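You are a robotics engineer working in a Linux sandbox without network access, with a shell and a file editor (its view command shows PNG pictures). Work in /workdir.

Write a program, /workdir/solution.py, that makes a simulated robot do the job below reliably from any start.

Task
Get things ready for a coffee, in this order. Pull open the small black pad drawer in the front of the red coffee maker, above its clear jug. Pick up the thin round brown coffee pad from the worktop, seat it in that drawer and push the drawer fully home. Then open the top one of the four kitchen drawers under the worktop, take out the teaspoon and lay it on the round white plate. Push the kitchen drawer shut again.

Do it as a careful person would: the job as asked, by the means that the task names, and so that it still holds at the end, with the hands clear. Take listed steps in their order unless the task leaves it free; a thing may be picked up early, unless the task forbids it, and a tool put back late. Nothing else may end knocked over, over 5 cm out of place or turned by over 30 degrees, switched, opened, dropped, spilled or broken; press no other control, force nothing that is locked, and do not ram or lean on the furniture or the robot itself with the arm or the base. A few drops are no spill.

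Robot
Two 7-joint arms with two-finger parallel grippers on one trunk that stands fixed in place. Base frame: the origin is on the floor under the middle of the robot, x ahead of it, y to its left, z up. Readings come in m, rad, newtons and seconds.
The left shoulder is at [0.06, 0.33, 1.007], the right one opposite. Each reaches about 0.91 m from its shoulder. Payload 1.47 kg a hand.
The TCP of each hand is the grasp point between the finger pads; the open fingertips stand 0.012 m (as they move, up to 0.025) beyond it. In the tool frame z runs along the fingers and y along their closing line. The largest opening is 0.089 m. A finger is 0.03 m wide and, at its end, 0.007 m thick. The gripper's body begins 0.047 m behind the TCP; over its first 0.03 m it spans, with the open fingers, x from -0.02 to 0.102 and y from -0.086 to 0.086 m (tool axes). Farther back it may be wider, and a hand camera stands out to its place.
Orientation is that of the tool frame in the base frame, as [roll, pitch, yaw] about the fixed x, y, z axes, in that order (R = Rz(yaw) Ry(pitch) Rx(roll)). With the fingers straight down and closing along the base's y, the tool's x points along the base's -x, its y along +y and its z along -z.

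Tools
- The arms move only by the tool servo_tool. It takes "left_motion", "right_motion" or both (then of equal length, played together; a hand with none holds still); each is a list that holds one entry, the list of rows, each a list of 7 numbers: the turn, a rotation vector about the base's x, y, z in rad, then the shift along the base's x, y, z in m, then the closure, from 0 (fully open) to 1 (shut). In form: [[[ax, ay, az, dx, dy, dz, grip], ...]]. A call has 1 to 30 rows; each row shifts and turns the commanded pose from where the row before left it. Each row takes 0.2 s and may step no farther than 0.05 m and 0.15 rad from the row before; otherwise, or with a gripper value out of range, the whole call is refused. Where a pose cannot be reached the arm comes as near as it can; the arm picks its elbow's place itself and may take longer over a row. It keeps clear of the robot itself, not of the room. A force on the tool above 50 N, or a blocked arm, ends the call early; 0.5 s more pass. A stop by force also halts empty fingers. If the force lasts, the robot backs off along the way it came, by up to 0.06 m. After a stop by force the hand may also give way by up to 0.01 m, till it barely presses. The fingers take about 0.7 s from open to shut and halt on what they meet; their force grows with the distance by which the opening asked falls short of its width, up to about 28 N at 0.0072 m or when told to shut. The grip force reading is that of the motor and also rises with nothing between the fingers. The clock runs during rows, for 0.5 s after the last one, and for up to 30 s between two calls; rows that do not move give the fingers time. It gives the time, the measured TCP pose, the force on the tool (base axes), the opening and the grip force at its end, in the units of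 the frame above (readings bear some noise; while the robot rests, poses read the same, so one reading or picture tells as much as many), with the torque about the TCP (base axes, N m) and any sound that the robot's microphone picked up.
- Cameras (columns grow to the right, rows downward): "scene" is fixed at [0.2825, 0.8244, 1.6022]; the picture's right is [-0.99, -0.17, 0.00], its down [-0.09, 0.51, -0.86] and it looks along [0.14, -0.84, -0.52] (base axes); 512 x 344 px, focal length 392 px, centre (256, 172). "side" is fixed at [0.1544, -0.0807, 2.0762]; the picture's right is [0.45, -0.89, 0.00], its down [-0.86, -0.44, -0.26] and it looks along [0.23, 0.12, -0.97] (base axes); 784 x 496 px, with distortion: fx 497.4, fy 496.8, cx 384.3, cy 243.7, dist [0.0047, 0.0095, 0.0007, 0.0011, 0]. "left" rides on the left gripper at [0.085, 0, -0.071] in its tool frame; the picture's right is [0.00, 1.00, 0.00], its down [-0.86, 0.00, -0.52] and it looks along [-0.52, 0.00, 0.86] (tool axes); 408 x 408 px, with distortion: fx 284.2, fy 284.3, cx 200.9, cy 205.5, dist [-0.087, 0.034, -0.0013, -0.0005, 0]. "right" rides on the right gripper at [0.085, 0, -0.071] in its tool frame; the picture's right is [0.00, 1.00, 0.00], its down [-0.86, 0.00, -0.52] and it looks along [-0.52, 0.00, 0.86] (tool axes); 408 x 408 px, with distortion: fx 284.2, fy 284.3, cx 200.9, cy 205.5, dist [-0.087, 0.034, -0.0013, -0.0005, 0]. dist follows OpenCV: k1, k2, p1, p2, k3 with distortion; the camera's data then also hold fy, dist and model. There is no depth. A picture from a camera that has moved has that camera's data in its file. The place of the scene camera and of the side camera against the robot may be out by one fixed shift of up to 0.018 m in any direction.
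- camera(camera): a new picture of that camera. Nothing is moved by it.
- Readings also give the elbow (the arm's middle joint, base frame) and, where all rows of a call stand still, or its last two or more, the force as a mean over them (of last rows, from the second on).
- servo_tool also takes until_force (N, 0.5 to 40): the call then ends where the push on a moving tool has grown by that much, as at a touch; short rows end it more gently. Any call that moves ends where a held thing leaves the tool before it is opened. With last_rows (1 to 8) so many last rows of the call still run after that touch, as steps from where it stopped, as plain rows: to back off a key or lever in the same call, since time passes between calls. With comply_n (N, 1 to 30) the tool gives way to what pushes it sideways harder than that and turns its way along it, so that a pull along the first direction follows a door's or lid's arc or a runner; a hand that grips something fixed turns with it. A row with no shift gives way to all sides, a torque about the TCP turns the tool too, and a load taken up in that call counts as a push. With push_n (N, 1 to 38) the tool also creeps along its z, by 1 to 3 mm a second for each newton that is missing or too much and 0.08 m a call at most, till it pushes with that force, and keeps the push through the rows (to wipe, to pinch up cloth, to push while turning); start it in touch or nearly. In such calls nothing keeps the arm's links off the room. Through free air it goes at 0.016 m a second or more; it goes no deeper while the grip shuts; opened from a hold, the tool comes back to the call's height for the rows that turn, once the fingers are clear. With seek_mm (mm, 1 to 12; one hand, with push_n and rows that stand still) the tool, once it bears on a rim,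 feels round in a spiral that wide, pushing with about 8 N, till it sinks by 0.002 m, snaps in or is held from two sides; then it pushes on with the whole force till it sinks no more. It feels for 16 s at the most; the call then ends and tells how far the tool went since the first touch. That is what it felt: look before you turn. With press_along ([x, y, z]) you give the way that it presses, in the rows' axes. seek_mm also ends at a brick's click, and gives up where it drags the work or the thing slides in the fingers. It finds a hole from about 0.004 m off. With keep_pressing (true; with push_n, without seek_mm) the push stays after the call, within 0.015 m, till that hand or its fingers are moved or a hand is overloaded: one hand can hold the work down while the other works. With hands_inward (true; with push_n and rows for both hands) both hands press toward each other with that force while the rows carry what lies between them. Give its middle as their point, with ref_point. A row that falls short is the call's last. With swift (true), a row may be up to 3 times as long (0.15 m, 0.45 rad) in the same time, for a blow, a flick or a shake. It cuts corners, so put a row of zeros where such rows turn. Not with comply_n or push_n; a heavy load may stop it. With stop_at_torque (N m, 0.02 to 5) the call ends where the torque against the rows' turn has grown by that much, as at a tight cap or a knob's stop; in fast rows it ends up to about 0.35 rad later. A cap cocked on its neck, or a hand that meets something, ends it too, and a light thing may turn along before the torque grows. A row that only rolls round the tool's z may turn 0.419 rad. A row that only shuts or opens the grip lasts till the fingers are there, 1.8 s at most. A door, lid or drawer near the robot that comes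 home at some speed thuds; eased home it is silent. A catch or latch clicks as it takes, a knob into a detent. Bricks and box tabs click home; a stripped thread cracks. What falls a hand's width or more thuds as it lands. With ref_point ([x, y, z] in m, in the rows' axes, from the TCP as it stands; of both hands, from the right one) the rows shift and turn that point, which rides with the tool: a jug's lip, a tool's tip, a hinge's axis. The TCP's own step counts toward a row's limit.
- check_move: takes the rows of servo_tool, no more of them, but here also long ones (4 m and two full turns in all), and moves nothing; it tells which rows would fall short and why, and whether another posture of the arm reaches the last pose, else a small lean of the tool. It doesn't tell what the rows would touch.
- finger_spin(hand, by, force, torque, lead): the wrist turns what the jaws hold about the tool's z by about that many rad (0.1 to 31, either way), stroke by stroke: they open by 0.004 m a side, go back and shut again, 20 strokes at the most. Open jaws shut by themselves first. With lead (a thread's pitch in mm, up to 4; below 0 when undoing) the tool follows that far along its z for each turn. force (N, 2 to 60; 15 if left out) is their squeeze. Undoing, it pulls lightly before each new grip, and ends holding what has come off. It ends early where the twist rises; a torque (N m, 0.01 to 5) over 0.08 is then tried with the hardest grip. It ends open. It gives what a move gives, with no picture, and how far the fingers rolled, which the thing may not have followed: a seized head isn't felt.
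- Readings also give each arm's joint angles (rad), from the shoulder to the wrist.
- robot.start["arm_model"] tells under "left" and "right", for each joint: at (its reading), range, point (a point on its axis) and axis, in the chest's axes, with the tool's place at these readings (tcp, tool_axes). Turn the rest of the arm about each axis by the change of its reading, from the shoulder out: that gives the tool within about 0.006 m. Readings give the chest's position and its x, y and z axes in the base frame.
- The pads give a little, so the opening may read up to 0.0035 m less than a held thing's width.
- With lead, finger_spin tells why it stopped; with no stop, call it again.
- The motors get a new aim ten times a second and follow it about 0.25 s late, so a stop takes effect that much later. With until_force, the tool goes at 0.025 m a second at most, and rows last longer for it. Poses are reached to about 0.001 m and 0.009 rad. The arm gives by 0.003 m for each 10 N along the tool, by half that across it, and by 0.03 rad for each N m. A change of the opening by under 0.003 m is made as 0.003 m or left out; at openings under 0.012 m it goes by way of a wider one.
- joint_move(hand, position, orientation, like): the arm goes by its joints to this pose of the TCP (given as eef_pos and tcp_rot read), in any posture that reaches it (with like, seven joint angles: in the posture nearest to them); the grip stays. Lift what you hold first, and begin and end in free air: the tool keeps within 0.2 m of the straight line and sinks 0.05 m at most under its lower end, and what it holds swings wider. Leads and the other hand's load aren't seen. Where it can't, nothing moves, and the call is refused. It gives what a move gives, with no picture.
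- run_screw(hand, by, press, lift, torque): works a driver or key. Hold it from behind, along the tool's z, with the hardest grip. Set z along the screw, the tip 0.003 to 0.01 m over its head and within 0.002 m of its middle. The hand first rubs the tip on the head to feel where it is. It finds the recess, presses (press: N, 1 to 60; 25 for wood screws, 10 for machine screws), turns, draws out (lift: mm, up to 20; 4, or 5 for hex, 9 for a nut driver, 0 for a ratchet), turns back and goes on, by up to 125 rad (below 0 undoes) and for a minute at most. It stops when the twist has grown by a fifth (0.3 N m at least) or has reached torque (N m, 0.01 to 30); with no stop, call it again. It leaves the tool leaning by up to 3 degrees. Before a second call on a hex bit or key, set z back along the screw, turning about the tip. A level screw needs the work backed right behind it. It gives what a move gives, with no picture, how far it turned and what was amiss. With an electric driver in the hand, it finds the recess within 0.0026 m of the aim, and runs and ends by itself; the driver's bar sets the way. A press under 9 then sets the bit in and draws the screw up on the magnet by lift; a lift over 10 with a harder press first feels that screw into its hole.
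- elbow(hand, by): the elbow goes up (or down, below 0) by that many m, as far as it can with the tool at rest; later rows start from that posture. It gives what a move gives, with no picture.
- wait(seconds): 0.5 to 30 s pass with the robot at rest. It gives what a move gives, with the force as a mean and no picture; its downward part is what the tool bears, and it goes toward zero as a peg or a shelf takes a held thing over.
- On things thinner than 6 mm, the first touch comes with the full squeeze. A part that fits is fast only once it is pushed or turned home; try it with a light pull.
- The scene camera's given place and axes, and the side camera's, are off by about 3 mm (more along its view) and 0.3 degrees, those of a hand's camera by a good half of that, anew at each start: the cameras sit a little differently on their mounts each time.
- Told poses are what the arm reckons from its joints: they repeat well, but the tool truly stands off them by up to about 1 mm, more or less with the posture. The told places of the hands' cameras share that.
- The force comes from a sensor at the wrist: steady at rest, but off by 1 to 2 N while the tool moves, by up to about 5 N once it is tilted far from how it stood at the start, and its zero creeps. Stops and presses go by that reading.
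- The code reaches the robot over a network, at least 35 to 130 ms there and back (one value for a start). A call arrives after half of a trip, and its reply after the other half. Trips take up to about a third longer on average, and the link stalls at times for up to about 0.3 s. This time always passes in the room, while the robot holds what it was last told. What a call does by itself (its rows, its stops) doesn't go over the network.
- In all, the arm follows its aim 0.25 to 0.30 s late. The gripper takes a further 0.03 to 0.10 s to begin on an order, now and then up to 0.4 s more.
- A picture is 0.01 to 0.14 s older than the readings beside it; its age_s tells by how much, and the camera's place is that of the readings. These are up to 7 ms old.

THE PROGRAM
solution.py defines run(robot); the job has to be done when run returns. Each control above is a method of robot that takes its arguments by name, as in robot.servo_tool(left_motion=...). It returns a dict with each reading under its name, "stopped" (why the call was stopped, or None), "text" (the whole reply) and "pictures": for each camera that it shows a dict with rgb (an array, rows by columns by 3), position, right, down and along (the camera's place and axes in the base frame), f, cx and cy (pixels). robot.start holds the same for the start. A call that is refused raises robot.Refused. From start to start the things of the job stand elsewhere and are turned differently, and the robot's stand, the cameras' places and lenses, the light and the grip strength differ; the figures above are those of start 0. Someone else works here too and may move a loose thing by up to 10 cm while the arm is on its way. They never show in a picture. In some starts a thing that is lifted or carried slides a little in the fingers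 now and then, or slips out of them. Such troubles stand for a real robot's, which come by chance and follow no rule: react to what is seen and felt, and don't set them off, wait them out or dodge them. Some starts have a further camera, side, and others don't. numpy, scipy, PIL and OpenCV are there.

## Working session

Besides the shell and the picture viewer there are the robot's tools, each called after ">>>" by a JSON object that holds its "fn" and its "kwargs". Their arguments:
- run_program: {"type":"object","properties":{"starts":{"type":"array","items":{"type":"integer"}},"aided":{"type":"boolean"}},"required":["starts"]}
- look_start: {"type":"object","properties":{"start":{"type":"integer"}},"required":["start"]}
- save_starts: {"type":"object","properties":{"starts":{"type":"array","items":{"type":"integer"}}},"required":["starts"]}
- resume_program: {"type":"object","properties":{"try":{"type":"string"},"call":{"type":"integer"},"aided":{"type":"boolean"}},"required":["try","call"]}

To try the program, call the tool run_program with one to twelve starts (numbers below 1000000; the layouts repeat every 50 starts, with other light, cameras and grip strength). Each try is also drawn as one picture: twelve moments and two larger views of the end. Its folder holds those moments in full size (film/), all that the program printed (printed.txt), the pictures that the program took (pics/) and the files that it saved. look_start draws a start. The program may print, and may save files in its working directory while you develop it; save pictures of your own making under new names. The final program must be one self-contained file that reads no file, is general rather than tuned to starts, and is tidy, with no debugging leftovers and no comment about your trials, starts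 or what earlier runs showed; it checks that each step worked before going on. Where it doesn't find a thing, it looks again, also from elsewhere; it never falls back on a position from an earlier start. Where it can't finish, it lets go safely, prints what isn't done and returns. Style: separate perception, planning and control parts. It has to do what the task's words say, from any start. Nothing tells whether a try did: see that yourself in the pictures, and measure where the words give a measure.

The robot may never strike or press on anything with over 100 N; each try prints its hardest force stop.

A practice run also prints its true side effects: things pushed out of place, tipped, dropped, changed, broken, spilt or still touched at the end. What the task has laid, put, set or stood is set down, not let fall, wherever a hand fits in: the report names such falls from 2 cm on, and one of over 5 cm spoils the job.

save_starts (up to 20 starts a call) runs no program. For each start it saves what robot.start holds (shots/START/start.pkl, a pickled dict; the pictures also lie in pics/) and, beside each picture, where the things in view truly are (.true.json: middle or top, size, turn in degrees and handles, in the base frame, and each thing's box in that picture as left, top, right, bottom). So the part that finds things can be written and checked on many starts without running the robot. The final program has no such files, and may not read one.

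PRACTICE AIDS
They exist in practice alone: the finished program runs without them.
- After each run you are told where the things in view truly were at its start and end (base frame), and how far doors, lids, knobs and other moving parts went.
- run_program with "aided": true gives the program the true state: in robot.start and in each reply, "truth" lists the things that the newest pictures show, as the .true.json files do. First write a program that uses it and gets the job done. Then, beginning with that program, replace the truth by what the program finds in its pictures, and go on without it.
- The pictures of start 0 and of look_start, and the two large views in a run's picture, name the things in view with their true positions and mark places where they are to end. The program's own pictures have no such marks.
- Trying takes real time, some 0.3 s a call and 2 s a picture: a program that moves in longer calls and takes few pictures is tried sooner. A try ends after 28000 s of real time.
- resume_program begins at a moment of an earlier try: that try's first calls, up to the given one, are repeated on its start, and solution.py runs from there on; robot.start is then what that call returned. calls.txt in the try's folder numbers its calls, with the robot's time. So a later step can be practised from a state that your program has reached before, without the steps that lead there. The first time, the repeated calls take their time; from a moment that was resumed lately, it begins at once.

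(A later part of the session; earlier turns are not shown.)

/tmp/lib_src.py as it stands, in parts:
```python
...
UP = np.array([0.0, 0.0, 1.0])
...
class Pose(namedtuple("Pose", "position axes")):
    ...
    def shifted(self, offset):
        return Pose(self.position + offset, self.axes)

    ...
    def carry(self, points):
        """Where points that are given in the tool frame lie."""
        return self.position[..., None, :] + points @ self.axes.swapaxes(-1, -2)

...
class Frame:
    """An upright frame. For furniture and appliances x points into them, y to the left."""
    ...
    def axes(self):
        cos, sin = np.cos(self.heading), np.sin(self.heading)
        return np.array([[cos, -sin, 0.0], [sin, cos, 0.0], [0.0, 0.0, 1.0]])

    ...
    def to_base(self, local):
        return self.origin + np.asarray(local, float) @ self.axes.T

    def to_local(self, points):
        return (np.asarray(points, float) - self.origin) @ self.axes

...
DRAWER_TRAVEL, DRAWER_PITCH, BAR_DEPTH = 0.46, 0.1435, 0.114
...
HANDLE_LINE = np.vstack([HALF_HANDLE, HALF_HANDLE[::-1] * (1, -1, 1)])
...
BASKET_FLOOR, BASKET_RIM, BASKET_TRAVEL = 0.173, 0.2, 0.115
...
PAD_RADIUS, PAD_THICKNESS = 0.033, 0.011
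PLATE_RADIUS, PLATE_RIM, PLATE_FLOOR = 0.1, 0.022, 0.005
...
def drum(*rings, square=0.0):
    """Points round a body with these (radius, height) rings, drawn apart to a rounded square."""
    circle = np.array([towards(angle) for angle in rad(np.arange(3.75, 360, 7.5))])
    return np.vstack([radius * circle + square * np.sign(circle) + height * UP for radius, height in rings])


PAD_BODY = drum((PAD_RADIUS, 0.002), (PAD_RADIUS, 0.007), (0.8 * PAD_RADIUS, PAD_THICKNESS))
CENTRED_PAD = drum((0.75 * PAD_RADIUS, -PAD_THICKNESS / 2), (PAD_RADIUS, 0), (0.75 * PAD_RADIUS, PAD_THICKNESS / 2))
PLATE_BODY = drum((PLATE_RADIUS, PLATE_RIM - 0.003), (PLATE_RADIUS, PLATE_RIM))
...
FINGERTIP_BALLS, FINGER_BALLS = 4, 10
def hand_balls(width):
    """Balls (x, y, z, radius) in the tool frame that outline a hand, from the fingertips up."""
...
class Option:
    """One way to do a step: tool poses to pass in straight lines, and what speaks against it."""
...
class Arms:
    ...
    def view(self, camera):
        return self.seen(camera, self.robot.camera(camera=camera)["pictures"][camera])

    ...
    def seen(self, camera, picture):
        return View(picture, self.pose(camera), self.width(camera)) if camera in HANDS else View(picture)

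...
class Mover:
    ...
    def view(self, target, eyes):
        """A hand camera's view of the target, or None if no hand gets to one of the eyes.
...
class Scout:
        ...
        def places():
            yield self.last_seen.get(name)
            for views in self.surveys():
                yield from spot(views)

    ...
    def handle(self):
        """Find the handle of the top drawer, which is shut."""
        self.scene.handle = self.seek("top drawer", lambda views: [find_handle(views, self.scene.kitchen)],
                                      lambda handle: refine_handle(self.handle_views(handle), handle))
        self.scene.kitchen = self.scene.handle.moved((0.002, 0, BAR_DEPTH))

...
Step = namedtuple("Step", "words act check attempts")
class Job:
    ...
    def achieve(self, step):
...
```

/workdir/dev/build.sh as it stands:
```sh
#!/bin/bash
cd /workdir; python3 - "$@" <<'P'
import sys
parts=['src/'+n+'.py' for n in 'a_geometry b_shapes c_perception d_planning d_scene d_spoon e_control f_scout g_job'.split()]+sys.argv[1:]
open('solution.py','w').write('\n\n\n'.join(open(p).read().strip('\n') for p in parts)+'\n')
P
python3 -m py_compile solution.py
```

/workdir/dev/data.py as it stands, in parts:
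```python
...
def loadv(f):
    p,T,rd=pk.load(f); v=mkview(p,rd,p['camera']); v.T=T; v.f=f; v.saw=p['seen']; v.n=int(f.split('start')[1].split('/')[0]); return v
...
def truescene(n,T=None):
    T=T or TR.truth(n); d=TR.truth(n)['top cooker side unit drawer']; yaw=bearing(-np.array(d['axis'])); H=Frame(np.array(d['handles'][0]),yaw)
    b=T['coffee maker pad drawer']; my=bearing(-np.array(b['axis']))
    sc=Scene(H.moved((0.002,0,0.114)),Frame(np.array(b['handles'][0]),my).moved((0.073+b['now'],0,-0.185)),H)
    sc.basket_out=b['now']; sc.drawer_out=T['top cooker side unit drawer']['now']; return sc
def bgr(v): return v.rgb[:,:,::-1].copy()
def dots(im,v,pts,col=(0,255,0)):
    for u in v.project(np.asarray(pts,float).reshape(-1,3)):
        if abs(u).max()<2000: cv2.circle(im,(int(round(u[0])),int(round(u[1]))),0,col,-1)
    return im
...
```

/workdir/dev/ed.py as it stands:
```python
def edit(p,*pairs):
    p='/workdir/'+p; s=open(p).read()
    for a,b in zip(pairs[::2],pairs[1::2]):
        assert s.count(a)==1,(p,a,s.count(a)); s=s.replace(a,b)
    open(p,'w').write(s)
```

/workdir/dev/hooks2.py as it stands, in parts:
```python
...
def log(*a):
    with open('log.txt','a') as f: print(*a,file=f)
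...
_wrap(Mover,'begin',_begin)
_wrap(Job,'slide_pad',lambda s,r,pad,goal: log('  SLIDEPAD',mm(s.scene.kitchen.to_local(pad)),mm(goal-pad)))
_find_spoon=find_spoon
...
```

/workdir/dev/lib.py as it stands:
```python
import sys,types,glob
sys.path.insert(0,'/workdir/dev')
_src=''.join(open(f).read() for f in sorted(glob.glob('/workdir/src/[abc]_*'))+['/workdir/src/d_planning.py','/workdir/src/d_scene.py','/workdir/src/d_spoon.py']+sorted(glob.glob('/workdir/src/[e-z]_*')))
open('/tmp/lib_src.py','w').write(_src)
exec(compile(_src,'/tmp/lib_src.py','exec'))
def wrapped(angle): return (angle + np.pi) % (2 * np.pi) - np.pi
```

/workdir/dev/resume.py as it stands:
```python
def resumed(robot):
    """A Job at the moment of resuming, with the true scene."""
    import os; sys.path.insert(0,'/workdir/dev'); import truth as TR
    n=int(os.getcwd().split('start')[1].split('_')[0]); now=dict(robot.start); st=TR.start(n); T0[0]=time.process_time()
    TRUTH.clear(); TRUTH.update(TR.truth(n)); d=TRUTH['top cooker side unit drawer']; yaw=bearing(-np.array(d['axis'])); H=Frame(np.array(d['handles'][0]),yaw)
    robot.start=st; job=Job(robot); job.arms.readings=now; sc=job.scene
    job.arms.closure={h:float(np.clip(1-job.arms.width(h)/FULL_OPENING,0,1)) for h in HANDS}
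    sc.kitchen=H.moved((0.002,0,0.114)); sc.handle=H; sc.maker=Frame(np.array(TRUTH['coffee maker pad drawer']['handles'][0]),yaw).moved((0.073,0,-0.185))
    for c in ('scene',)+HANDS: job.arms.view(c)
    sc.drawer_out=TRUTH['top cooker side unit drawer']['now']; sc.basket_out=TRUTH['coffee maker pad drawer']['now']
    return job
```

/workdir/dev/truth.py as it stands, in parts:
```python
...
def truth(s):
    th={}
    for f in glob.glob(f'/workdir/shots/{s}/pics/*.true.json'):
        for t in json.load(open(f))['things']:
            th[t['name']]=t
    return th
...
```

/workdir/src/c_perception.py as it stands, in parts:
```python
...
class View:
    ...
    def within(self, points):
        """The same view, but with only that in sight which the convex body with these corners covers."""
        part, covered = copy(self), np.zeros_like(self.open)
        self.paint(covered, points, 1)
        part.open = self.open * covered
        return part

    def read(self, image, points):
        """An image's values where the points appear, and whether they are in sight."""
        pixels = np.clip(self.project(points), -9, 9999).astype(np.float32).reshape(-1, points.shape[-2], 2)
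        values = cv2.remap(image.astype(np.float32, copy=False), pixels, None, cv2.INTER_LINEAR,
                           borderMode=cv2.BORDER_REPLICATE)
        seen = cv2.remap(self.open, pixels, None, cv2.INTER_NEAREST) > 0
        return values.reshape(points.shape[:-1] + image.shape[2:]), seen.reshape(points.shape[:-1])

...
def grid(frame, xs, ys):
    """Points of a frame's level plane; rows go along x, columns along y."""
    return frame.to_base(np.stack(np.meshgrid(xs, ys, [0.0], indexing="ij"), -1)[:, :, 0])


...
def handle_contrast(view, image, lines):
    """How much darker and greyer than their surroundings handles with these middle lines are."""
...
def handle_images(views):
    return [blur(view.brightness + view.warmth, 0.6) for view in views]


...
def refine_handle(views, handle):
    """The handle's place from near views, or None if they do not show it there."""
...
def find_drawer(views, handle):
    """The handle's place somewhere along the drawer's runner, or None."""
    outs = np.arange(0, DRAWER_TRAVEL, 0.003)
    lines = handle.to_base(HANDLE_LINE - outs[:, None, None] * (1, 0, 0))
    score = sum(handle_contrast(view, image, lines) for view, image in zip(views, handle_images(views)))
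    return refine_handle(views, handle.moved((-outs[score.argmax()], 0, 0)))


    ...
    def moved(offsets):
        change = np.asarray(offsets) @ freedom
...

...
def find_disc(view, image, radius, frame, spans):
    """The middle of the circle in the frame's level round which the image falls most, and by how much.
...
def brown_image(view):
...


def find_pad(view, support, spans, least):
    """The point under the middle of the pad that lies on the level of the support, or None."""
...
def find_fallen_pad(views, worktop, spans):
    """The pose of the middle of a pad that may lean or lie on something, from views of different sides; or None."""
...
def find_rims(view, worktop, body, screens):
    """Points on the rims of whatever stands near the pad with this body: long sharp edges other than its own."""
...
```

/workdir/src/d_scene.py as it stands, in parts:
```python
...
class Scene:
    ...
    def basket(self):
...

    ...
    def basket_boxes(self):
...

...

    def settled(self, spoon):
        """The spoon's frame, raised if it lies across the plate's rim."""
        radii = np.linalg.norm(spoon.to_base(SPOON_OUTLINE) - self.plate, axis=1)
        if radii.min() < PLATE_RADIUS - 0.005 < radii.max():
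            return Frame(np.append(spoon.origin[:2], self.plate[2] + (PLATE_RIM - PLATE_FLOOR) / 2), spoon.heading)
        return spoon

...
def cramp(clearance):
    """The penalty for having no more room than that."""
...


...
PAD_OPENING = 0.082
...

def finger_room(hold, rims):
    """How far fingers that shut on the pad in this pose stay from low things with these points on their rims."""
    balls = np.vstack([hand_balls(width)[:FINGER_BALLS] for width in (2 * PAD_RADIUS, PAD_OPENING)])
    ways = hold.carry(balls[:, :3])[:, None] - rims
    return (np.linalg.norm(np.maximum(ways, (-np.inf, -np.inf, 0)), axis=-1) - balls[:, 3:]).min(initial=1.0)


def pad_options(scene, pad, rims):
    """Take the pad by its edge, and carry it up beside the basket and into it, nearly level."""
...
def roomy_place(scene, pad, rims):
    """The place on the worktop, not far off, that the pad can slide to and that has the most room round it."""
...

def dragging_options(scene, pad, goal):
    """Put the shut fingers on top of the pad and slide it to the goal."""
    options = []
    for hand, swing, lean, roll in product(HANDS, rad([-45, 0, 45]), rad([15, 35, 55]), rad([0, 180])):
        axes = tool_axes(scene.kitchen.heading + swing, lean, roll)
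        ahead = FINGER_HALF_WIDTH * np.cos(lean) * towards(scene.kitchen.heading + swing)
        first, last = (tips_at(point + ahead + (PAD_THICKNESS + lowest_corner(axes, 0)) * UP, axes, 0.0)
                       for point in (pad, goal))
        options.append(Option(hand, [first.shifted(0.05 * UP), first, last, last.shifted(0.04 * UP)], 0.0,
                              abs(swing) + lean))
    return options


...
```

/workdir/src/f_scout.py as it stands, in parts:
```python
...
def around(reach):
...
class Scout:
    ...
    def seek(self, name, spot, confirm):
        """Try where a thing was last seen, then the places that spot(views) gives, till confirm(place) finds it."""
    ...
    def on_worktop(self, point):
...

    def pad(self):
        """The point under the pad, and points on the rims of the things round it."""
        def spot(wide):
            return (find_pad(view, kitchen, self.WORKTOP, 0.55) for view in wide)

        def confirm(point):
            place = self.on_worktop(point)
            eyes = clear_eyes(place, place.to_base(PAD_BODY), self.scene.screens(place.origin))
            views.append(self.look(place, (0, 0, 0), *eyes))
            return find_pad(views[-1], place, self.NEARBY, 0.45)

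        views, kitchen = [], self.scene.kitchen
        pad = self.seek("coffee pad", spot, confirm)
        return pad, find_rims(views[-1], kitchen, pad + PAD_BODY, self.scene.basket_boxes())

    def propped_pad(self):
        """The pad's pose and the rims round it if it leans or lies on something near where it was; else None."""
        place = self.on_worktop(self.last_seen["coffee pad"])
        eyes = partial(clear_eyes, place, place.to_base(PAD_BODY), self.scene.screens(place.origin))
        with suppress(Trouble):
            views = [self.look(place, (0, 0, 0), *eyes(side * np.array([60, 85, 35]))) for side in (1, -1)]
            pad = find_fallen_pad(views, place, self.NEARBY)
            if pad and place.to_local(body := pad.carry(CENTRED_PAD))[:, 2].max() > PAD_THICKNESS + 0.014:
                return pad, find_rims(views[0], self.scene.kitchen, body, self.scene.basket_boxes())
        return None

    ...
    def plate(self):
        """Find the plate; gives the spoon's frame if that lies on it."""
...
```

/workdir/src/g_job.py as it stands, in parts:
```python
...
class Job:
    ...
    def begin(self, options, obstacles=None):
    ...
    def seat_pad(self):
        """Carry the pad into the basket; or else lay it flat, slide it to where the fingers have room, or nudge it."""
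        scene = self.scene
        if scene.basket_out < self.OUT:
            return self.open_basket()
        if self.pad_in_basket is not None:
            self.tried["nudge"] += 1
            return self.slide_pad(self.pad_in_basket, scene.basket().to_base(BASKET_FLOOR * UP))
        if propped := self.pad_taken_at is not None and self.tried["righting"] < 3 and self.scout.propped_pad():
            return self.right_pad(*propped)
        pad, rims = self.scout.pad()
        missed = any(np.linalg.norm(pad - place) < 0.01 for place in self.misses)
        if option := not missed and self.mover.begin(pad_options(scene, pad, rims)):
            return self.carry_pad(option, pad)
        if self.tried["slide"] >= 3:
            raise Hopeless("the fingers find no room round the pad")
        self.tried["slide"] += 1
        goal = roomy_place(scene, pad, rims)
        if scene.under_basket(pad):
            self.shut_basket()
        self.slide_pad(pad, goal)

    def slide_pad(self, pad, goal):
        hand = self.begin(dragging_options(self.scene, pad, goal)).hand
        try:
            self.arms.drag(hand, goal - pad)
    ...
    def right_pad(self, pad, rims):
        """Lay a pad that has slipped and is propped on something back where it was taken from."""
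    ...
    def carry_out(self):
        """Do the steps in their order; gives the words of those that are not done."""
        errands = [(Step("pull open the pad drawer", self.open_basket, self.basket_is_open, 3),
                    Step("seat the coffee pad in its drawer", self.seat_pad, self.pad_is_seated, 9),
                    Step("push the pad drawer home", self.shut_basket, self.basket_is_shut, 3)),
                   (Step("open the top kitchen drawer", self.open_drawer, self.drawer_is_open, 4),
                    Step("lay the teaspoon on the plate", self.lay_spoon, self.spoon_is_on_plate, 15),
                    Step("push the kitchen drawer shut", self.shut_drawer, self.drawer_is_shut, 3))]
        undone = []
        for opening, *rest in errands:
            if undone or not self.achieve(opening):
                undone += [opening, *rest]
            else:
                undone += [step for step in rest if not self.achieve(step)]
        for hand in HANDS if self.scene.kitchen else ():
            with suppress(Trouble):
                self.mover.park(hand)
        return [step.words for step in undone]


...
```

```bash
cd /workdir; cat > /tmp/e.py <<'E'
import sys; sys.path.insert(0,'dev')
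from ed import edit
edit('src/c_perception.py',
'''    def read(self, image, points):
''','''    def without(self, points):
        """The same view, but with that out of sight which the convex body with these corners covers."""
        part = copy(self)
        part.open = self.open - self.within(points).open
        return part

    def read(self, image, points):
''')
edit('src/d_scene.py',
'''    def settled(self, spoon):
''','''    def plate_top(self, point):
        """Points all over the plate at the height of its rim, if the point lies beside it; else none."""
        if self.plate is None or np.linalg.norm(point - self.plate) < PLATE_RADIUS - 0.01:
            return np.empty((0, 3))
        points = grid(Frame(self.plate, 0.0), *2 * [np.arange(-PLATE_RADIUS, PLATE_RADIUS, 0.003)])
        return points[np.linalg.norm(points - self.plate, axis=-1) < PLATE_RADIUS] + (PLATE_RIM - PLATE_FLOOR) * UP

    def settled(self, spoon):
''',
'''def finger_room(hold, rims):
    """How far fingers that shut on the pad in this pose stay from low things with these points on their rims."""
    balls = np.vstack([hand_balls(width)[:FINGER_BALLS] for width in (2 * PAD_RADIUS, PAD_OPENING)])
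''','''def finger_room(hold, rims, widths=(2 * PAD_RADIUS, PAD_OPENING)):
    """How far the fingers, in this pose and at these widths, stay from low things with these points on their rims."""
    balls = np.vstack([hand_balls(width)[:FINGER_BALLS] for width in widths])
''',
'''def dragging_options(scene, pad, goal):
    """Put the shut fingers on top of the pad and slide it to the goal."""
    options = []
''','''def dragging_options(scene, pad, goal, rims):
    """Put the shut fingers on top of the pad, clear of the rims, and slide it to the goal."""
    spots = drum((0.0, 0.0), (0.3 * PAD_RADIUS, 0.0), (0.6 * PAD_RADIUS, 0.0))
    room = np.linalg.norm((pad + spots[:, None] - rims)[..., :2], axis=-1).min(-1, initial=0.025)
    spot, options = spots[room.argmax()], []
''',
'''                       for point in (pad, goal))
        options.append(Option(hand, [first.shifted(0.05 * UP), first, last, last.shifted(0.04 * UP)], 0.0,
                              abs(swing) + lean))
''','''                       for point in (pad + spot, goal + spot))
        options.append(Option(hand, [first.shifted(0.05 * UP), first, last, last.shifted(0.04 * UP)], 0.0,
                              abs(swing) + lean + cramp(finger_room(first, rims, [0.0]))))
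''')
edit('src/f_scout.py',
'''    def pad(self):
''','''    def past_plate(self, view):
        """The view without the plate, under whose rim a part of the pad may lie."""
        return view if self.scene.plate is None else view.without(self.on_worktop(self.scene.plate).to_base(PLATE_BODY))

    def pad(self):
''',
'''            return find_pad(views[-1], place, self.NEARBY, 0.45)

        views, kitchen = [], self.scene.kitchen
        pad = self.seek("coffee pad", spot, confirm)
        return pad, find_rims(views[-1], kitchen, pad + PAD_BODY, self.scene.basket_boxes())
''','''            found = find_pad(views[-1], place, self.NEARBY, 0.45)
            return find_pad(self.past_plate(views[-1]), place, self.NEARBY, 0.45) if found is None else found

        views, kitchen = [], self.scene.kitchen
        pad = self.seek("coffee pad", spot, confirm)
        rims = find_rims(views[-1], kitchen, pad + PAD_BODY, self.scene.basket_boxes())
        return pad, np.vstack([rims, self.scene.plate_top(pad)])
''',
'''            pad = find_fallen_pad(views, place, self.NEARBY)
            if pad and place.to_local(body := pad.carry(CENTRED_PAD))[:, 2].max() > PAD_THICKNESS + 0.014:
                return pad, find_rims(views[0], self.scene.kitchen, body, self.scene.basket_boxes())
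''','''            fits = [find_fallen_pad(seen, place, self.NEARBY) for seen in (views, list(map(self.past_plate, views)))]
            bodies = [pad.carry(CENTRED_PAD) for pad in fits if pad]
            if fits[0] and all(place.to_local(body)[:, 2].max() > PAD_THICKNESS + 0.014 for body in bodies):
                return fits[0], find_rims(views[0], self.scene.kitchen, bodies[0], self.scene.basket_boxes())
''')
edit('src/g_job.py',
'''            return self.slide_pad(self.pad_in_basket, scene.basket().to_base(BASKET_FLOOR * UP))
        if propped := self.pad_taken_at is not None and self.tried["righting"] < 3 and self.scout.propped_pad():
            return self.right_pad(*propped)
''','''            return self.slide_pad(self.pad_in_basket, scene.basket().to_base(BASKET_FLOOR * UP), np.empty((0, 3)))
        if self.pad_taken_at is not None:  # it has slipped, perhaps onto the plate or under its rim
            with suppress(Trouble):
                self.scout.plate()
            if propped := self.tried["righting"] < 3 and self.scout.propped_pad():
                return self.right_pad(*propped)
''',
'''        self.slide_pad(pad, goal)

    def slide_pad(self, pad, goal):
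        hand = self.begin(dragging_options(self.scene, pad, goal)).hand
''','''        self.slide_pad(pad, goal, rims)

    def slide_pad(self, pad, goal, rims):
        hand = self.begin(dragging_options(self.scene, pad, goal, rims)).hand
''',
'self.pad_is_seated, 9)','self.pad_is_seated, 12)')
edit('dev/hooks2.py','lambda s,r,pad,goal: log','lambda s,r,pad,goal,*a: log')
E
python3 /tmp/e.py; dev/build.sh; cd dev; cat > t_under.py <<'E'
from data import *
import re
fs=sorted(glob.glob('/workdir/runs/*/*proppedpad.pkl')); seen=set()
for f,g in zip(fs,fs[1:]):
    if f.rsplit('/',1)[0]!=g.rsplit('/',1)[0] or int(g.split('/')[-1][:2])!=int(f.split('/')[-1][:2])+1: continue
    try: vs=[loadv(f),loadv(g)]
    except Exception as e: continue
    T=vs[1].T; c=np.array(T['coffee pad']['centre']); key=tuple(c)
    if key in seen: continue
    seen.add(key); sc=truescene(vs[0].n%50); pl=np.array(T.get('plate 2h',TR.truth(vs[0].n%50)['plate 2h'])['top'])
    place=Frame(np.append(c[:2],sc.kitchen.origin[2]),sc.kitchen.heading); body=Frame(np.append(pl[:2],sc.kitchen.origin[2]),0).to_base(PLATE_BODY)
    if np.linalg.norm(c-pl)>0.17: continue
    out=[]
    for s in (vs,[v.without(body) for v in vs]):
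        p=find_fallen_pad(s,place,around(0.12)); out.append(p and (round(1000*place.to_local(p.carry(CENTRED_PAD))[:,2].max()),round(np.degrees(np.arccos(p.axes[2,2])))))
    print(f.split('runs/')[1][:22],'r',round(1000*np.linalg.norm((c-pl)[:2])),'z',round(1000*(c[2]-place.origin[2])),'tilt',T['coffee pad']['tilt'],out)
v=loadv('/workdir/runs/063_start1100/20_pad.pkl'); sc=truescene(0,v.T); sc.plate=np.array((0.577,-0.176,0.915)); c=np.append(v.T['coffee pad']['centre'][:2],sc.kitchen.origin[2]); place=Frame(c,0)
body=Frame(np.append(sc.plate[:2],c[2]),0).to_base(PLATE_BODY)
for w in (v,v.without(body)): print(find_disc(w,brown_image(w),PAD_RADIUS,place.moved((0,0,0.0055)),around(0.12))[1], np.round(1000*(find_pad(w,place,around(0.12),0.3)-c)))
rims=np.vstack([find_rims(v,sc.kitchen,c+PAD_BODY,sc.basket_boxes()),sc.plate_top(c)]); t=time.time()
print(len(pad_options(sc,c,rims)),time.time()-t); goal=roomy_place(sc,c,rims); print(goal-c,time.time()-t)
os=sorted(dragging_options(sc,c,goal,rims),key=lambda o:o.penalty); print([(round(o.penalty,1),round(1000*finger_room(o.poses[1],rims,[0.0]))) for o in os[::4]],time.time()-t)
E
python3 t_under.py
```

```text
047_start44/11_propped r 144 z 5 tilt 0 [(15, 4), (15, 4)]
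050_start144/11_proppe r 149 z 5 tilt 0 [(12, 2), (12, 2)]
050_start244/14_proppe r 15 z 10 tilt 0 [(15, 2), None]
050_start244/19_proppe r 18 z 10 tilt 0 [(20, 6), None]
050_start244/22_proppe r 31 z 10 tilt 0 [(19, 5), None]
050_start244/25_proppe r 14 z 10 tilt 0 [(20, 5), None]
050_start244/28_proppe r 31 z 10 tilt 0 [(19, 4), None]
050_start244/31_proppe r 26 z 10 tilt 0 [(19, 4), None]
050_start244/34_proppe r 32 z 10 tilt 0 [(19, 5), None]
050_start244/37_proppe r 20 z 10 tilt 0 [(19, 5), None]
050_start294/14_proppe r 96 z 27 tilt 0 [(33, 0), (33, 1)]
050_start294/20_proppe r 165 z 5 tilt 0 [(6, 1), (6, 1)]
063_start1100/11_propp r 100 z 5 tilt 180 [(37, 90), (15, 6)]
0.49891958 [1. 2. 0.]
0.7035509 [1. 2. 0.]
0 0.4793722629547119
[-0.1  0.1  0. ] 0.5545880794525146
[(np.float64(1.1), 10), (np.float64(1.3), 15), (np.float64(2.4), 7), (np.float64(2.4), 8), (np.float64(2.4), 8), (np.float64(2.6), 9), (np.float64(2.9), 7), (np.float64(9.5), 2), (np.float64(10.3), 2)] 0.6263751983642578
```

```bash
cd /workdir; awk 'length>120' solution.py; dev/build.sh dev/hooks2.py; grep -B12 -A14 "fingers missed the drawer" runs/063_start1115/log.txt | cut -c1-130 | head -40; sed -n '/STEP push the kitchen drawer shut 1/,/STEP push the kitchen drawer shut 2/p' runs/063_start1115/log.txt | cut -c1-130; grep -E "JOG|HANDLE" runs/063_start1115/log.txt
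```

```text
STEP push the kitchen drawer shut 1 t 290.2
     set_width r t 300.8 p [179, 87, 953] F [0.3, 0.0, -0.7] w 0.0449 
     slide r t 305.5 p [179, 86, 874] F [0.4, -0.2, -0.3] w 0.0449 
     set_width r t 306.7 p [179, 86, 874] F [0.5, -0.3, 0.3] w 0.018 
     clamp r t 307.6 p [179, 86, 874] F [1.0, -0.7, 0.1] w 0.018 
     slide r t 314.0 p [380, 86, 874] F [0.1, -1.1, -0.5] w 0.018 
     set_width r t 315.2 p [380, 86, 874] F [0.2, -0.2, -0.6] w 0.0449 
     set_width r t 330.6 p [263, 120, 814] F [1.3, 0.0, -0.9] w 0.04 
     slide r t 334.8 p [327, 144, 796] F [1.3, -0.4, -1.1] w 0.04 
     set_width r t 336.0 p [327, 144, 797] F [3.0, 0.2, 1.4] w 0.0112 
     clamp r t 336.9 p [327, 144, 797] F [3.1, 0.2, 1.8] w 0.0112 
     slide_home r t 342.9 p [459, 144, 797] F [3.0, 0.1, 1.7] w 0.0112 
     slide_home r t 348.5 p [474, 144, 797] F [-12.3, -8.9, 8.3] w 0.0112  heard: click
     slide_home r t 349.3 p [474, 144, 797] F [-12.3, -8.9, 8.3] w 0.0112 
     set_width r t 351.4 p [474, 144, 797] F [1.6, -0.3, -1.1] w 0.04 
     set_width r t 358.1 p [366, 145, 965] F [1.4, -0.4, -0.9] w 0.0889 
   view 22_handleviews.pkl right
   view 23_handleviews.pkl right
  HANDLE err [-36, 2, -1] -0.4 out 33 true 0 room 344
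CHECK False
STEP push the kitchen drawer shut 2 t 365.7
  HANDLE err [-3, 2, -1] -0.4 out 0 true 0 room 344
  HANDLE err [-36, 2, -1] -0.4 out 33 true 0 room 344
  HANDLE err [-3, 2, -1] -0.4 out -1 true 0 room 344
  HANDLE err [-3, 2, -1] -0.4 out 0 true 0 room 344
```

>>> {"fn": "run_program", "kwargs": {"starts": [1100], "aided": true}}

```text
start 1100: the program ran to its end; ended at 401 s after 251 calls; force stops 0; side effects: none; picture: runs/064_start1100/film.png
truly, at the start (base frame, m): coffee maker pad drawer middle [0.764, -0.05, 1.09], slid to -0.0 (shut 0.0, open 0.115); coffee pad middle [0.543, 0.052, 0.915], turned 78.0 degrees; coffee basket top [0.775, -0.05, 1.083], turned -90.0 degrees; top cooker side unit drawer middle [0.725, 0.143, 0.778], slid to 0.0 (shut 0.0, open 0.475); plate 2h top [0.577, -0.176, 0.915], turned 1.0 degrees
truly, at the end (base frame, m): coffee maker pad drawer middle [0.763, -0.049, 1.09], slid to 0.0 (shut 0.0, open 0.115); coffee pad middle [0.776, -0.046, 1.089], turned 166.0 degrees; top cooker side unit drawer middle [0.725, 0.143, 0.778], slid to 0.0 (shut 0.0, open 0.475); teaspoon middle [0.574, -0.173, 0.926], turned -63.0 degrees; plate 2h top [0.577, -0.176, 0.915], turned 1.0 degrees
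truly, parts that move: coffee maker pad drawer slides from 0 (shut) to 115 (open) mm: -0 at the start, -0 to 110.8 on the way, 0 at the end; top cooker side unit drawer slides from 0 (shut) to 475 (open) mm: 0 at the start, 0 to 350.2 on the way, 0 at the end; egg boiler switch turns from -10 (shut) to 10 (open) degrees: -10 at the start, -10 to -10 on the way, -10 at the end; coffee maker switch turns from -10 (shut) to 10 (open) degrees: -10 at the start, -10 to -10 on the way, -10 at the end; toaster browning dial turns from 0 (shut) to 250 (open) degrees: 100 at the start, 100 to 100 on the way, 100 at the end; toaster cancel button slides from 0 (shut) to 2 (open) mm: -0 at the start, -0 to -0 on the way, -0 at the end; toaster lever slides from 0 (shut) to 76 (open) mm: -0 at the start, -0 to -0 on the way, -0 at the end; coffee maker socket switch turns from -10 (shut) to 10 (open) degrees: 10 at the start, 10 to 10 on the way, 10 at the end
Trying to seat the coffee pad in its drawer: the pad did not get to the drawer.
undone []
```

```bash
cd /workdir; sed -n '/STEP seat/,/STEP push the pad/p' runs/064_start1100/log.txt | grep -E "STEP|PAD|PROP|PLATE|NOPLAN|left the|drag|feel" | cut -c1-135; grep -n "^def find_drawer" -B32 -A22 src/c_perception.py; cd dev; python3 - <<'E'
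from data import *
vs=[loadv(f'/workdir/runs/063_start1115/{k}_handleviews.pkl') for k in (22,23)]
sc=truescene(15); H=sc.handle; h=find_drawer(vs,H.moved((-0.003,0.002,-0.001))); print(H.to_local(h.origin))
cv2.imwrite('/workdir/view/m.png',np.hstack([dots(dots(bgr(v),v,h.to_base(HANDLE_LINE),(0,0,255)),v,H.to_base(HANDLE_LINE)) for v in vs]))
E
```

```text
STEP seat the coffee pad in its drawer 1 t 49.5
  PAD err [0, 2, -6] at [63, 37, 0]
  PADAHEAD err [0, 2, -6]
     feel l t 67.5 p [542, 53, 930] F [0.0, 0.5, 1.7] w 0.0821 FELT
     carry_pad l t 74.5 p [542, 113, 1072] F [0.3, 0.4, 0.7] w 0.0 stopped in row 7 (left hand): the held thing left the tool; the comm
STEP seat the coffee pad in its drawer 2 t 82.7
  PLATE err [0, 2, -1] None
  PROPPED None true [66, 101, 6] tilt 0
  PAD err [0, 2, -6] at [66, 103, 0]
  PADAHEAD err [0, 1, -6]
     feel l t 108.3 p [546, 116, 930] F [0.1, 1.1, -0.1] w 0.0821 FELT
     feel l t 120.8 p [663, -46, 1122] F [0.5, 0.1, 1.0] w 0.0656 
STEP push the pad drawer home 1 t 128.8
182-    contrast = np.clip(left - inner_left, -0.4, 0.4) + np.clip(right - inner_right, -0.4, 0.4)
183-    return np.mean((contrast - 0.5 * np.minimum(np.abs(left - right), 0.8)) * seen.all(0), axis=-1)
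184-
185-
186-def handle_images(views):
187-    return [blur(view.brightness + view.warmth, 0.6) for view in views]
188-
189-
190-def find_handle(views, kitchen):
191-    """The top one of the four handles that stand in a column under the worktop, or None."""
192-    places = np.array([(x, y, -BAR_DEPTH) for x in (-0.008, -0.004, 0, 0.004) for y in np.arange(-1.0, 1.0, 0.004)])
193-    column = HANDLE_LINE - DRAWER_PITCH * np.arange(4)[:, None, None] * UP
194-    lines = kitchen.to_base(places[:, None, None] + column)
195-    score = np.max([handle_contrast(view, image, lines).mean(1).reshape(4, -1).max(0)
196-                    for view, image in zip(views, handle_images(views))], axis=0)
197-    return kitchen.moved((0, places[score.argmax(), 1], -BAR_DEPTH)) if score.max() > 0.11 else None
198-
199-
200-def refine_handle(views, handle):
201-    """The handle's place from near views, or None if they do not show it there."""
202-    images = handle_images(views)
203-
204-    def score(offsets):
205-        lines = handle.to_base(HANDLE_LINE + np.asarray(offsets)[..., None, :])
206-        return sum(handle_contrast(view, image, lines) for view, image in zip(views, images))
207-
208-    trials = np.array(list(product(np.arange(-0.016, 0.0161, 0.002), repeat=3)))
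209-    handle = handle.moved(trials[score(trials).argmax()])
210-    offsets, best = climb(score, (0.001, 0.001, 0.001))
211-    return handle.moved(offsets) if best > 0.1 * len(views) else None
212-
213-
214:def find_drawer(views, handle):
215-    """The handle's place somewhere along the drawer's runner, or None."""
216-    outs = np.arange(0, DRAWER_TRAVEL, 0.003)
217-    lines = handle.to_base(HANDLE_LINE - outs[:, None, None] * (1, 0, 0))
218-    score = sum(handle_contrast(view, image, lines) for view, image in zip(views, handle_images(views)))
219-    return refine_handle(views, handle.moved((-outs[score.argmax()], 0, 0)))
220-
221-
222-def outline(view, corners):
223-    """Points along the outline that a convex body shows, and steps of one pixel outward from them."""
224-    pixels = view.project(corners).astype(np.float32)
225-    hull = cv2.convexHull(pixels, returnPoints=False)[:, 0]
226-    hull = np.append(hull, hull[0])
227-    way = np.append(0, np.cumsum(np.linalg.norm(np.diff(pixels[hull], axis=0), axis=1)))
228-    places = np.linspace(0, way[-1], int(np.clip(way[-1] / 5, 24, 200)))
229-    points = np.column_stack([np.interp(places, way, coordinate) for coordinate in corners[hull].T])
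230-    steps = across(view, points) * ((points - view.eye) @ view.axes[2] / view.focal[0])[:, None]
231-    return points, steps * np.sign(np.sum(steps * (points - corners.mean(0))))
232-
233-
234-def fit_outline(views, images, bodies, frame, freedom, spreads):
235-    """Move a frame till the outlines of its convex bodies lie where the images fall from 1 to 0.
236-
[-0.03633956  0.01964003 -0.0160326 ]
```

View /workdir/view/m.png

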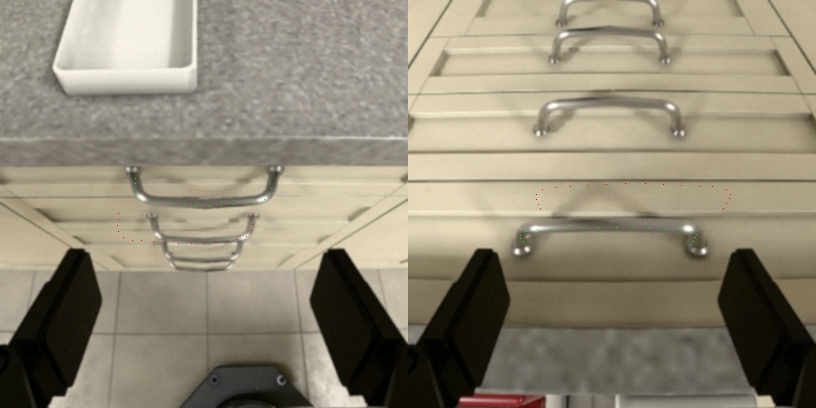

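```bash
cd /workdir; cat > /tmp/e.py <<'E'
import sys; sys.path.insert(0,'dev')
from ed import edit
edit('src/c_perception.py',
'''    outs = np.arange(0, DRAWER_TRAVEL, 0.003)
    lines = handle.to_base(HANDLE_LINE - outs[:, None, None] * (1, 0, 0))
    score = sum(handle_contrast(view, image, lines) for view, image in zip(views, handle_images(views)))
    return refine_handle(views, handle.moved((-outs[score.argmax()], 0, 0)))
''','''    places = np.array(list(product(np.arange(-DRAWER_TRAVEL, 0.009, 0.002), *2 * [(-0.003, 0, 0.003)])))
    lines = handle.to_base(HANDLE_LINE + places[:, None])
    score = sum(handle_contrast(view, image, lines) for view, image in zip(views, handle_images(views)))
    return refine_handle(views, handle.moved(places[score.argmax()]))
''')
E
python3 /tmp/e.py; dev/build.sh; cd dev; cat > t_drawer.py <<'E'
from data import *
import lib
def old(views, handle):
    outs = np.arange(0, DRAWER_TRAVEL, 0.003)
    lines = handle.to_base(HANDLE_LINE - outs[:, None, None] * (1, 0, 0))
    score = sum(handle_contrast(view, image, lines) for view, image in zip(views, handle_images(views)))
    return refine_handle(views, handle.moved((-outs[score.argmax()], 0, 0)))
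fs=sorted(glob.glob('/workdir/runs/0[46]*/*handleviews.pkl')); rng=np.random.default_rng(0); res=[]; t=time.time()
for f,g in zip(fs[::2],fs[1::2]):
    if f.rsplit('/',1)[0]!=g.rsplit('/',1)[0]: continue
    vs=[loadv(f),loadv(g)]; H=truescene(vs[0].n%50).handle; now=vs[1].T['top cooker side unit drawer']['now']
    h0=H.moved(rng.uniform(-0.004,0.004,3)); e=[]
    for fn in (old,find_drawer):
        h=fn(vs,h0); e.append(99 if h is None else 1000*np.abs(H.to_local(h.origin)+(now,0,0)).max())
    res.append(e)
    if e[1]>6: print(f,now,e)
res=np.array(res); print(len(res),(res>6).sum(0),np.median(res,0),time.time()-t)
E
python3 t_drawer.py
```

```text
131 [13  0] [1.87954629 1.85938527] 28.066826581954956
```

```bash
cd /workdir; awk '{print}' runs/063_start1100/calls.txt | sed -n 48,60p | cut -c1-120; cat > dev/p6.py <<'E'
def run(robot):
    job=JOB[0]=resumed(robot); job.scene.handle=None; job.scene.basket_out=0.111
    job.pad_taken_at=np.array((0.543,0.052,0.91)); job.scout.last_seen['coffee pad']=np.array((0.615,0.015,1.157)); job.scout.last_seen['coffee maker']=job.scene.maker
    print(job.achieve(Step("seat", job.seat_pad, job.pad_is_seated, 11))); log('END')
E
dev/build.sh dev/hooks2.py dev/resume.py dev/p6.py
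```

```text
48 60.6 s camera
49 61.4 s servo_tool
50 64.4 s servo_tool
51 65.4 s servo_tool
52 67.1 s servo_tool
53 68.2 s servo_tool
54 72.1 s servo_tool
55 73.7 s servo_tool
56 75.3 s servo_tool
57 77.9 s joint_move
58 78.0 s check_move
59 79.7 s servo_tool
60 80.5 s servo_tool
```

>>> {"fn": "resume_program", "kwargs": {"try": "063_start1100", "call": 56, "aided": true}}

```text
start 1100: the program crashed; ended at 75 s after 0 calls; force stops 0; side effects: pad was dropped, not set down; picture: runs/065_start1100/film.png
truly, at the start (base frame, m): coffee maker pad drawer middle [0.764, -0.05, 1.09], slid to -0.0 (shut 0.0, open 0.115); coffee pad middle [0.543, 0.052, 0.915], turned 78.0 degrees; coffee basket top [0.775, -0.05, 1.083], turned -90.0 degrees; top cooker side unit drawer middle [0.725, 0.143, 0.778], slid to 0.0 (shut 0.0, open 0.475); plate 2h top [0.577, -0.176, 0.915], turned 1.0 degrees
truly, at the end (base frame, m): coffee maker pad drawer middle [0.652, -0.05, 1.09], slid to 0.1115 (shut 0.0, open 0.115); coffee pad middle [0.631, -0.092, 0.915], turned -92.0 degrees; coffee basket top [0.663, -0.05, 1.083], turned -90.0 degrees; top cooker side unit drawer middle [0.725, 0.143, 0.778], slid to 0.0 (shut 0.0, open 0.475); plate 2h top [0.577, -0.176, 0.915], turned 1.0 degrees; coffee jug middle [0.753, -0.05, 0.992], turned -90.0 degrees; coffee maker middle [0.805, -0.107, 1.035], turned -90.0 degrees; coffee pad dish middle [0.6, 0.2, 0.922], turned -90.0 degrees; plate middle [0.577, -0.176, 0.921], turned 1.0 degrees; coffee maker switch middle [0.725, -0.19, 0.943], turned to -10.0 degrees (shut -10.0, open 10.0); coffee maker tank middle [0.834, -0.188, 1.01], turned -90.0 degrees; toaster browning dial middle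 [0.692, 0.37, 0.948], turned to 100.0 degrees (shut 0.0, open 250.0)
truly, parts that move: coffee maker pad drawer slides from 0 (shut) to 115 (open) mm: -0 at the start, -0 to 111.5 on the way, 111.5 at the end; top cooker side unit drawer slides from 0 (shut) to 475 (open) mm: 0 at the start, 0 to 0 on the way, 0 at the end; egg boiler switch turns from -10 (shut) to 10 (open) degrees: -10 at the start, -10 to -10 on the way, -10 at the end; coffee maker switch turns from -10 (shut) to 10 (open) degrees: -10 at the start, -10 to -10 on the way, -10 at the end; toaster browning dial turns from 0 (shut) to 250 (open) degrees: 100 at the start, 100 to 100 on the way, 100 at the end; toaster cancel button slides from 0 (shut) to 2 (open) mm: -0 at the start, -0 to -0 on the way, -0 at the end; toaster lever slides from 0 (shut) to 76 (open) mm: -0 at the start, -0 to -0 on the way, -0 at the end; second cooker side unit drawer slides from 0 (shut) to 475 (open) mm: 0 at the start, 0 to 0 on the way, 0 at the end
Traceback (most recent call last):
  File "solution.py", line 2266, in run
    job=JOB[0]=resumed(robot); job.scene.handle=None; job.scene.basket_out=0.111
               ~~~~~~~^^^^^^^
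  File "solution.py", line 2255, in resumed
    n=int(os.getcwd().split('start')[1].split('_')[0]); now=dict(robot.start); st=TR.start(n); T0[0]=time.process_time()
                                                                                  ~~~~~~~~^^^
  File "/workdir/dev/truth.py", line 10, in start
    return pickle.load(open(f'/workdir/shots/{s}/start.pkl','rb'))
                       ~~~~^^^^^^^^^^^^^^^^^^^^^^^^^^^^^^^^^^^^^^
FileNotFoundError: [Errno 2] No such file or directory: '/workdir/shots/1100/start.pkl'
```

```bash
cd /workdir; sed -i "s/n=int(os.getcwd().split('start')\[1\].split('_')\[0\]);/n=int(os.getcwd().split('start')[1].split('_')[0])%50;/" dev/resume.py; dev/build.sh dev/hooks2.py dev/resume.py dev/p6.py
```

```text
(no output)
```

>>> {"fn": "resume_program", "kwargs": {"try": "063_start1100", "call": 56, "aided": true}}

```text
start 1100: the program ran to its end; ended at 235 s after 118 calls; force stops 0; side effects: none; picture: runs/066_start1100/film.png
truly, at the start (base frame, m): coffee maker pad drawer middle [0.764, -0.05, 1.09], slid to -0.0 (shut 0.0, open 0.115); coffee pad middle [0.543, 0.052, 0.915], turned 78.0 degrees; coffee basket top [0.775, -0.05, 1.083], turned -90.0 degrees; top cooker side unit drawer middle [0.725, 0.143, 0.778], slid to 0.0 (shut 0.0, open 0.475); plate 2h top [0.577, -0.176, 0.915], turned 1.0 degrees
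truly, at the end (base frame, m): coffee maker pad drawer middle [0.653, -0.051, 1.09], slid to 0.1099 (shut 0.0, open 0.115); coffee pad middle [0.662, -0.048, 1.089], turned -91.0 degrees; coffee basket top [0.665, -0.051, 1.083], turned -90.0 degrees; top cooker side unit drawer middle [0.725, 0.143, 0.778], slid to 0.0 (shut 0.0, open 0.475); plate 2h top [0.577, -0.176, 0.915], turned 1.0 degrees; coffee jug middle [0.753, -0.05, 0.992], turned -90.0 degrees; plate middle [0.577, -0.176, 0.921], turned 1.0 degrees; coffee maker middle [0.805, -0.108, 1.035], turned -90.0 degrees; coffee maker switch middle [0.725, -0.191, 0.943], turned to -10.0 degrees (shut -10.0, open 10.0); coffee maker tank middle [0.835, -0.188, 1.01], turned -90.0 degrees; coffee pad dish middle [0.6, 0.2, 0.922], turned -90.0 degrees
truly, parts that move: coffee maker pad drawer slides from 0 (shut) to 115 (open) mm: -0 at the start, -0 to 111.5 on the way, 109.9 at the end; top cooker side unit drawer slides from 0 (shut) to 475 (open) mm: 0 at the start, 0 to 0 on the way, 0 at the end; coffee maker switch turns from -10 (shut) to 10 (open) degrees: -10 at the start, -10 to -10 on the way, -10 at the end; toaster browning dial turns from 0 (shut) to 250 (open) degrees: 100 at the start, 100 to 100 on the way, 100 at the end; egg boiler switch turns from -10 (shut) to 10 (open) degrees: -10 at the start, -10 to -10 on the way, -10 at the end; toaster cancel button slides from 0 (shut) to 2 (open) mm: -0 at the start, -0 to -0 on the way, -0 at the end; toaster lever slides from 0 (shut) to 76 (open) mm: -0 at the start, -0 to -0 on the way, -0 at the end; second cooker side unit drawer slides from 0 (shut) to 475 (open) mm: 0 at the start, 0 to 0 on the way, 0 at the end
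True
```

```bash
cd /workdir; grep -E "STEP|PAD|PROP|PLATE|NOPLAN|left the|drag|feel|CHECK|  !" runs/066_start1100/log.txt | cut -c1-135
```

```text
STEP seat 1 t 75.3
  PLATE err [0, 2, 0] None
  PROPPED None true [151, -235, 5] tilt 180
  PAD err [0, 2, -5] at [151, -233, 0]
  NOPLAN seat_pad 0
     feel l t 129.2 p [642, -72, 949] F [0.5, 1.3, 0.7] w 0.0 FELT
     drag l t 130.0 p [642, -73, 949] F [0.7, 0.8, 1.7] w 0.0 
     drag l t 140.7 p [541, 28, 949] F [0.9, 0.6, 2.9] w 0.0 
  SLIDEPAD [151, -233, 0] [-100, 100, 0]
CHECK False
STEP seat 2 t 148.6
CHECK False
STEP seat 3 t 172.8
  PLATE err [-1, 2, 0] None
  PROPPED None true [50, -134, 5] tilt 180
  PAD err [-1, 2, -5] at [49, -132, 0]
  PADAHEAD err [1, 2, -5]
     feel l t 210.9 p [529, 10, 931] F [0.0, 0.3, 1.8] w 0.0821 FELT
     feel l t 222.6 p [663, -49, 1124] F [0.3, 0.7, 1.2] w 0.0651 
CHECK True
```

```bash
cd /workdir; dev/build.sh; awk 'length>120' solution.py; mkdir -p old/src_066; cp src/* old/src_066/; cp solution.py old/solution_066.py; dev/build.sh dev/hooks2.py
```

```text
(no output)
```

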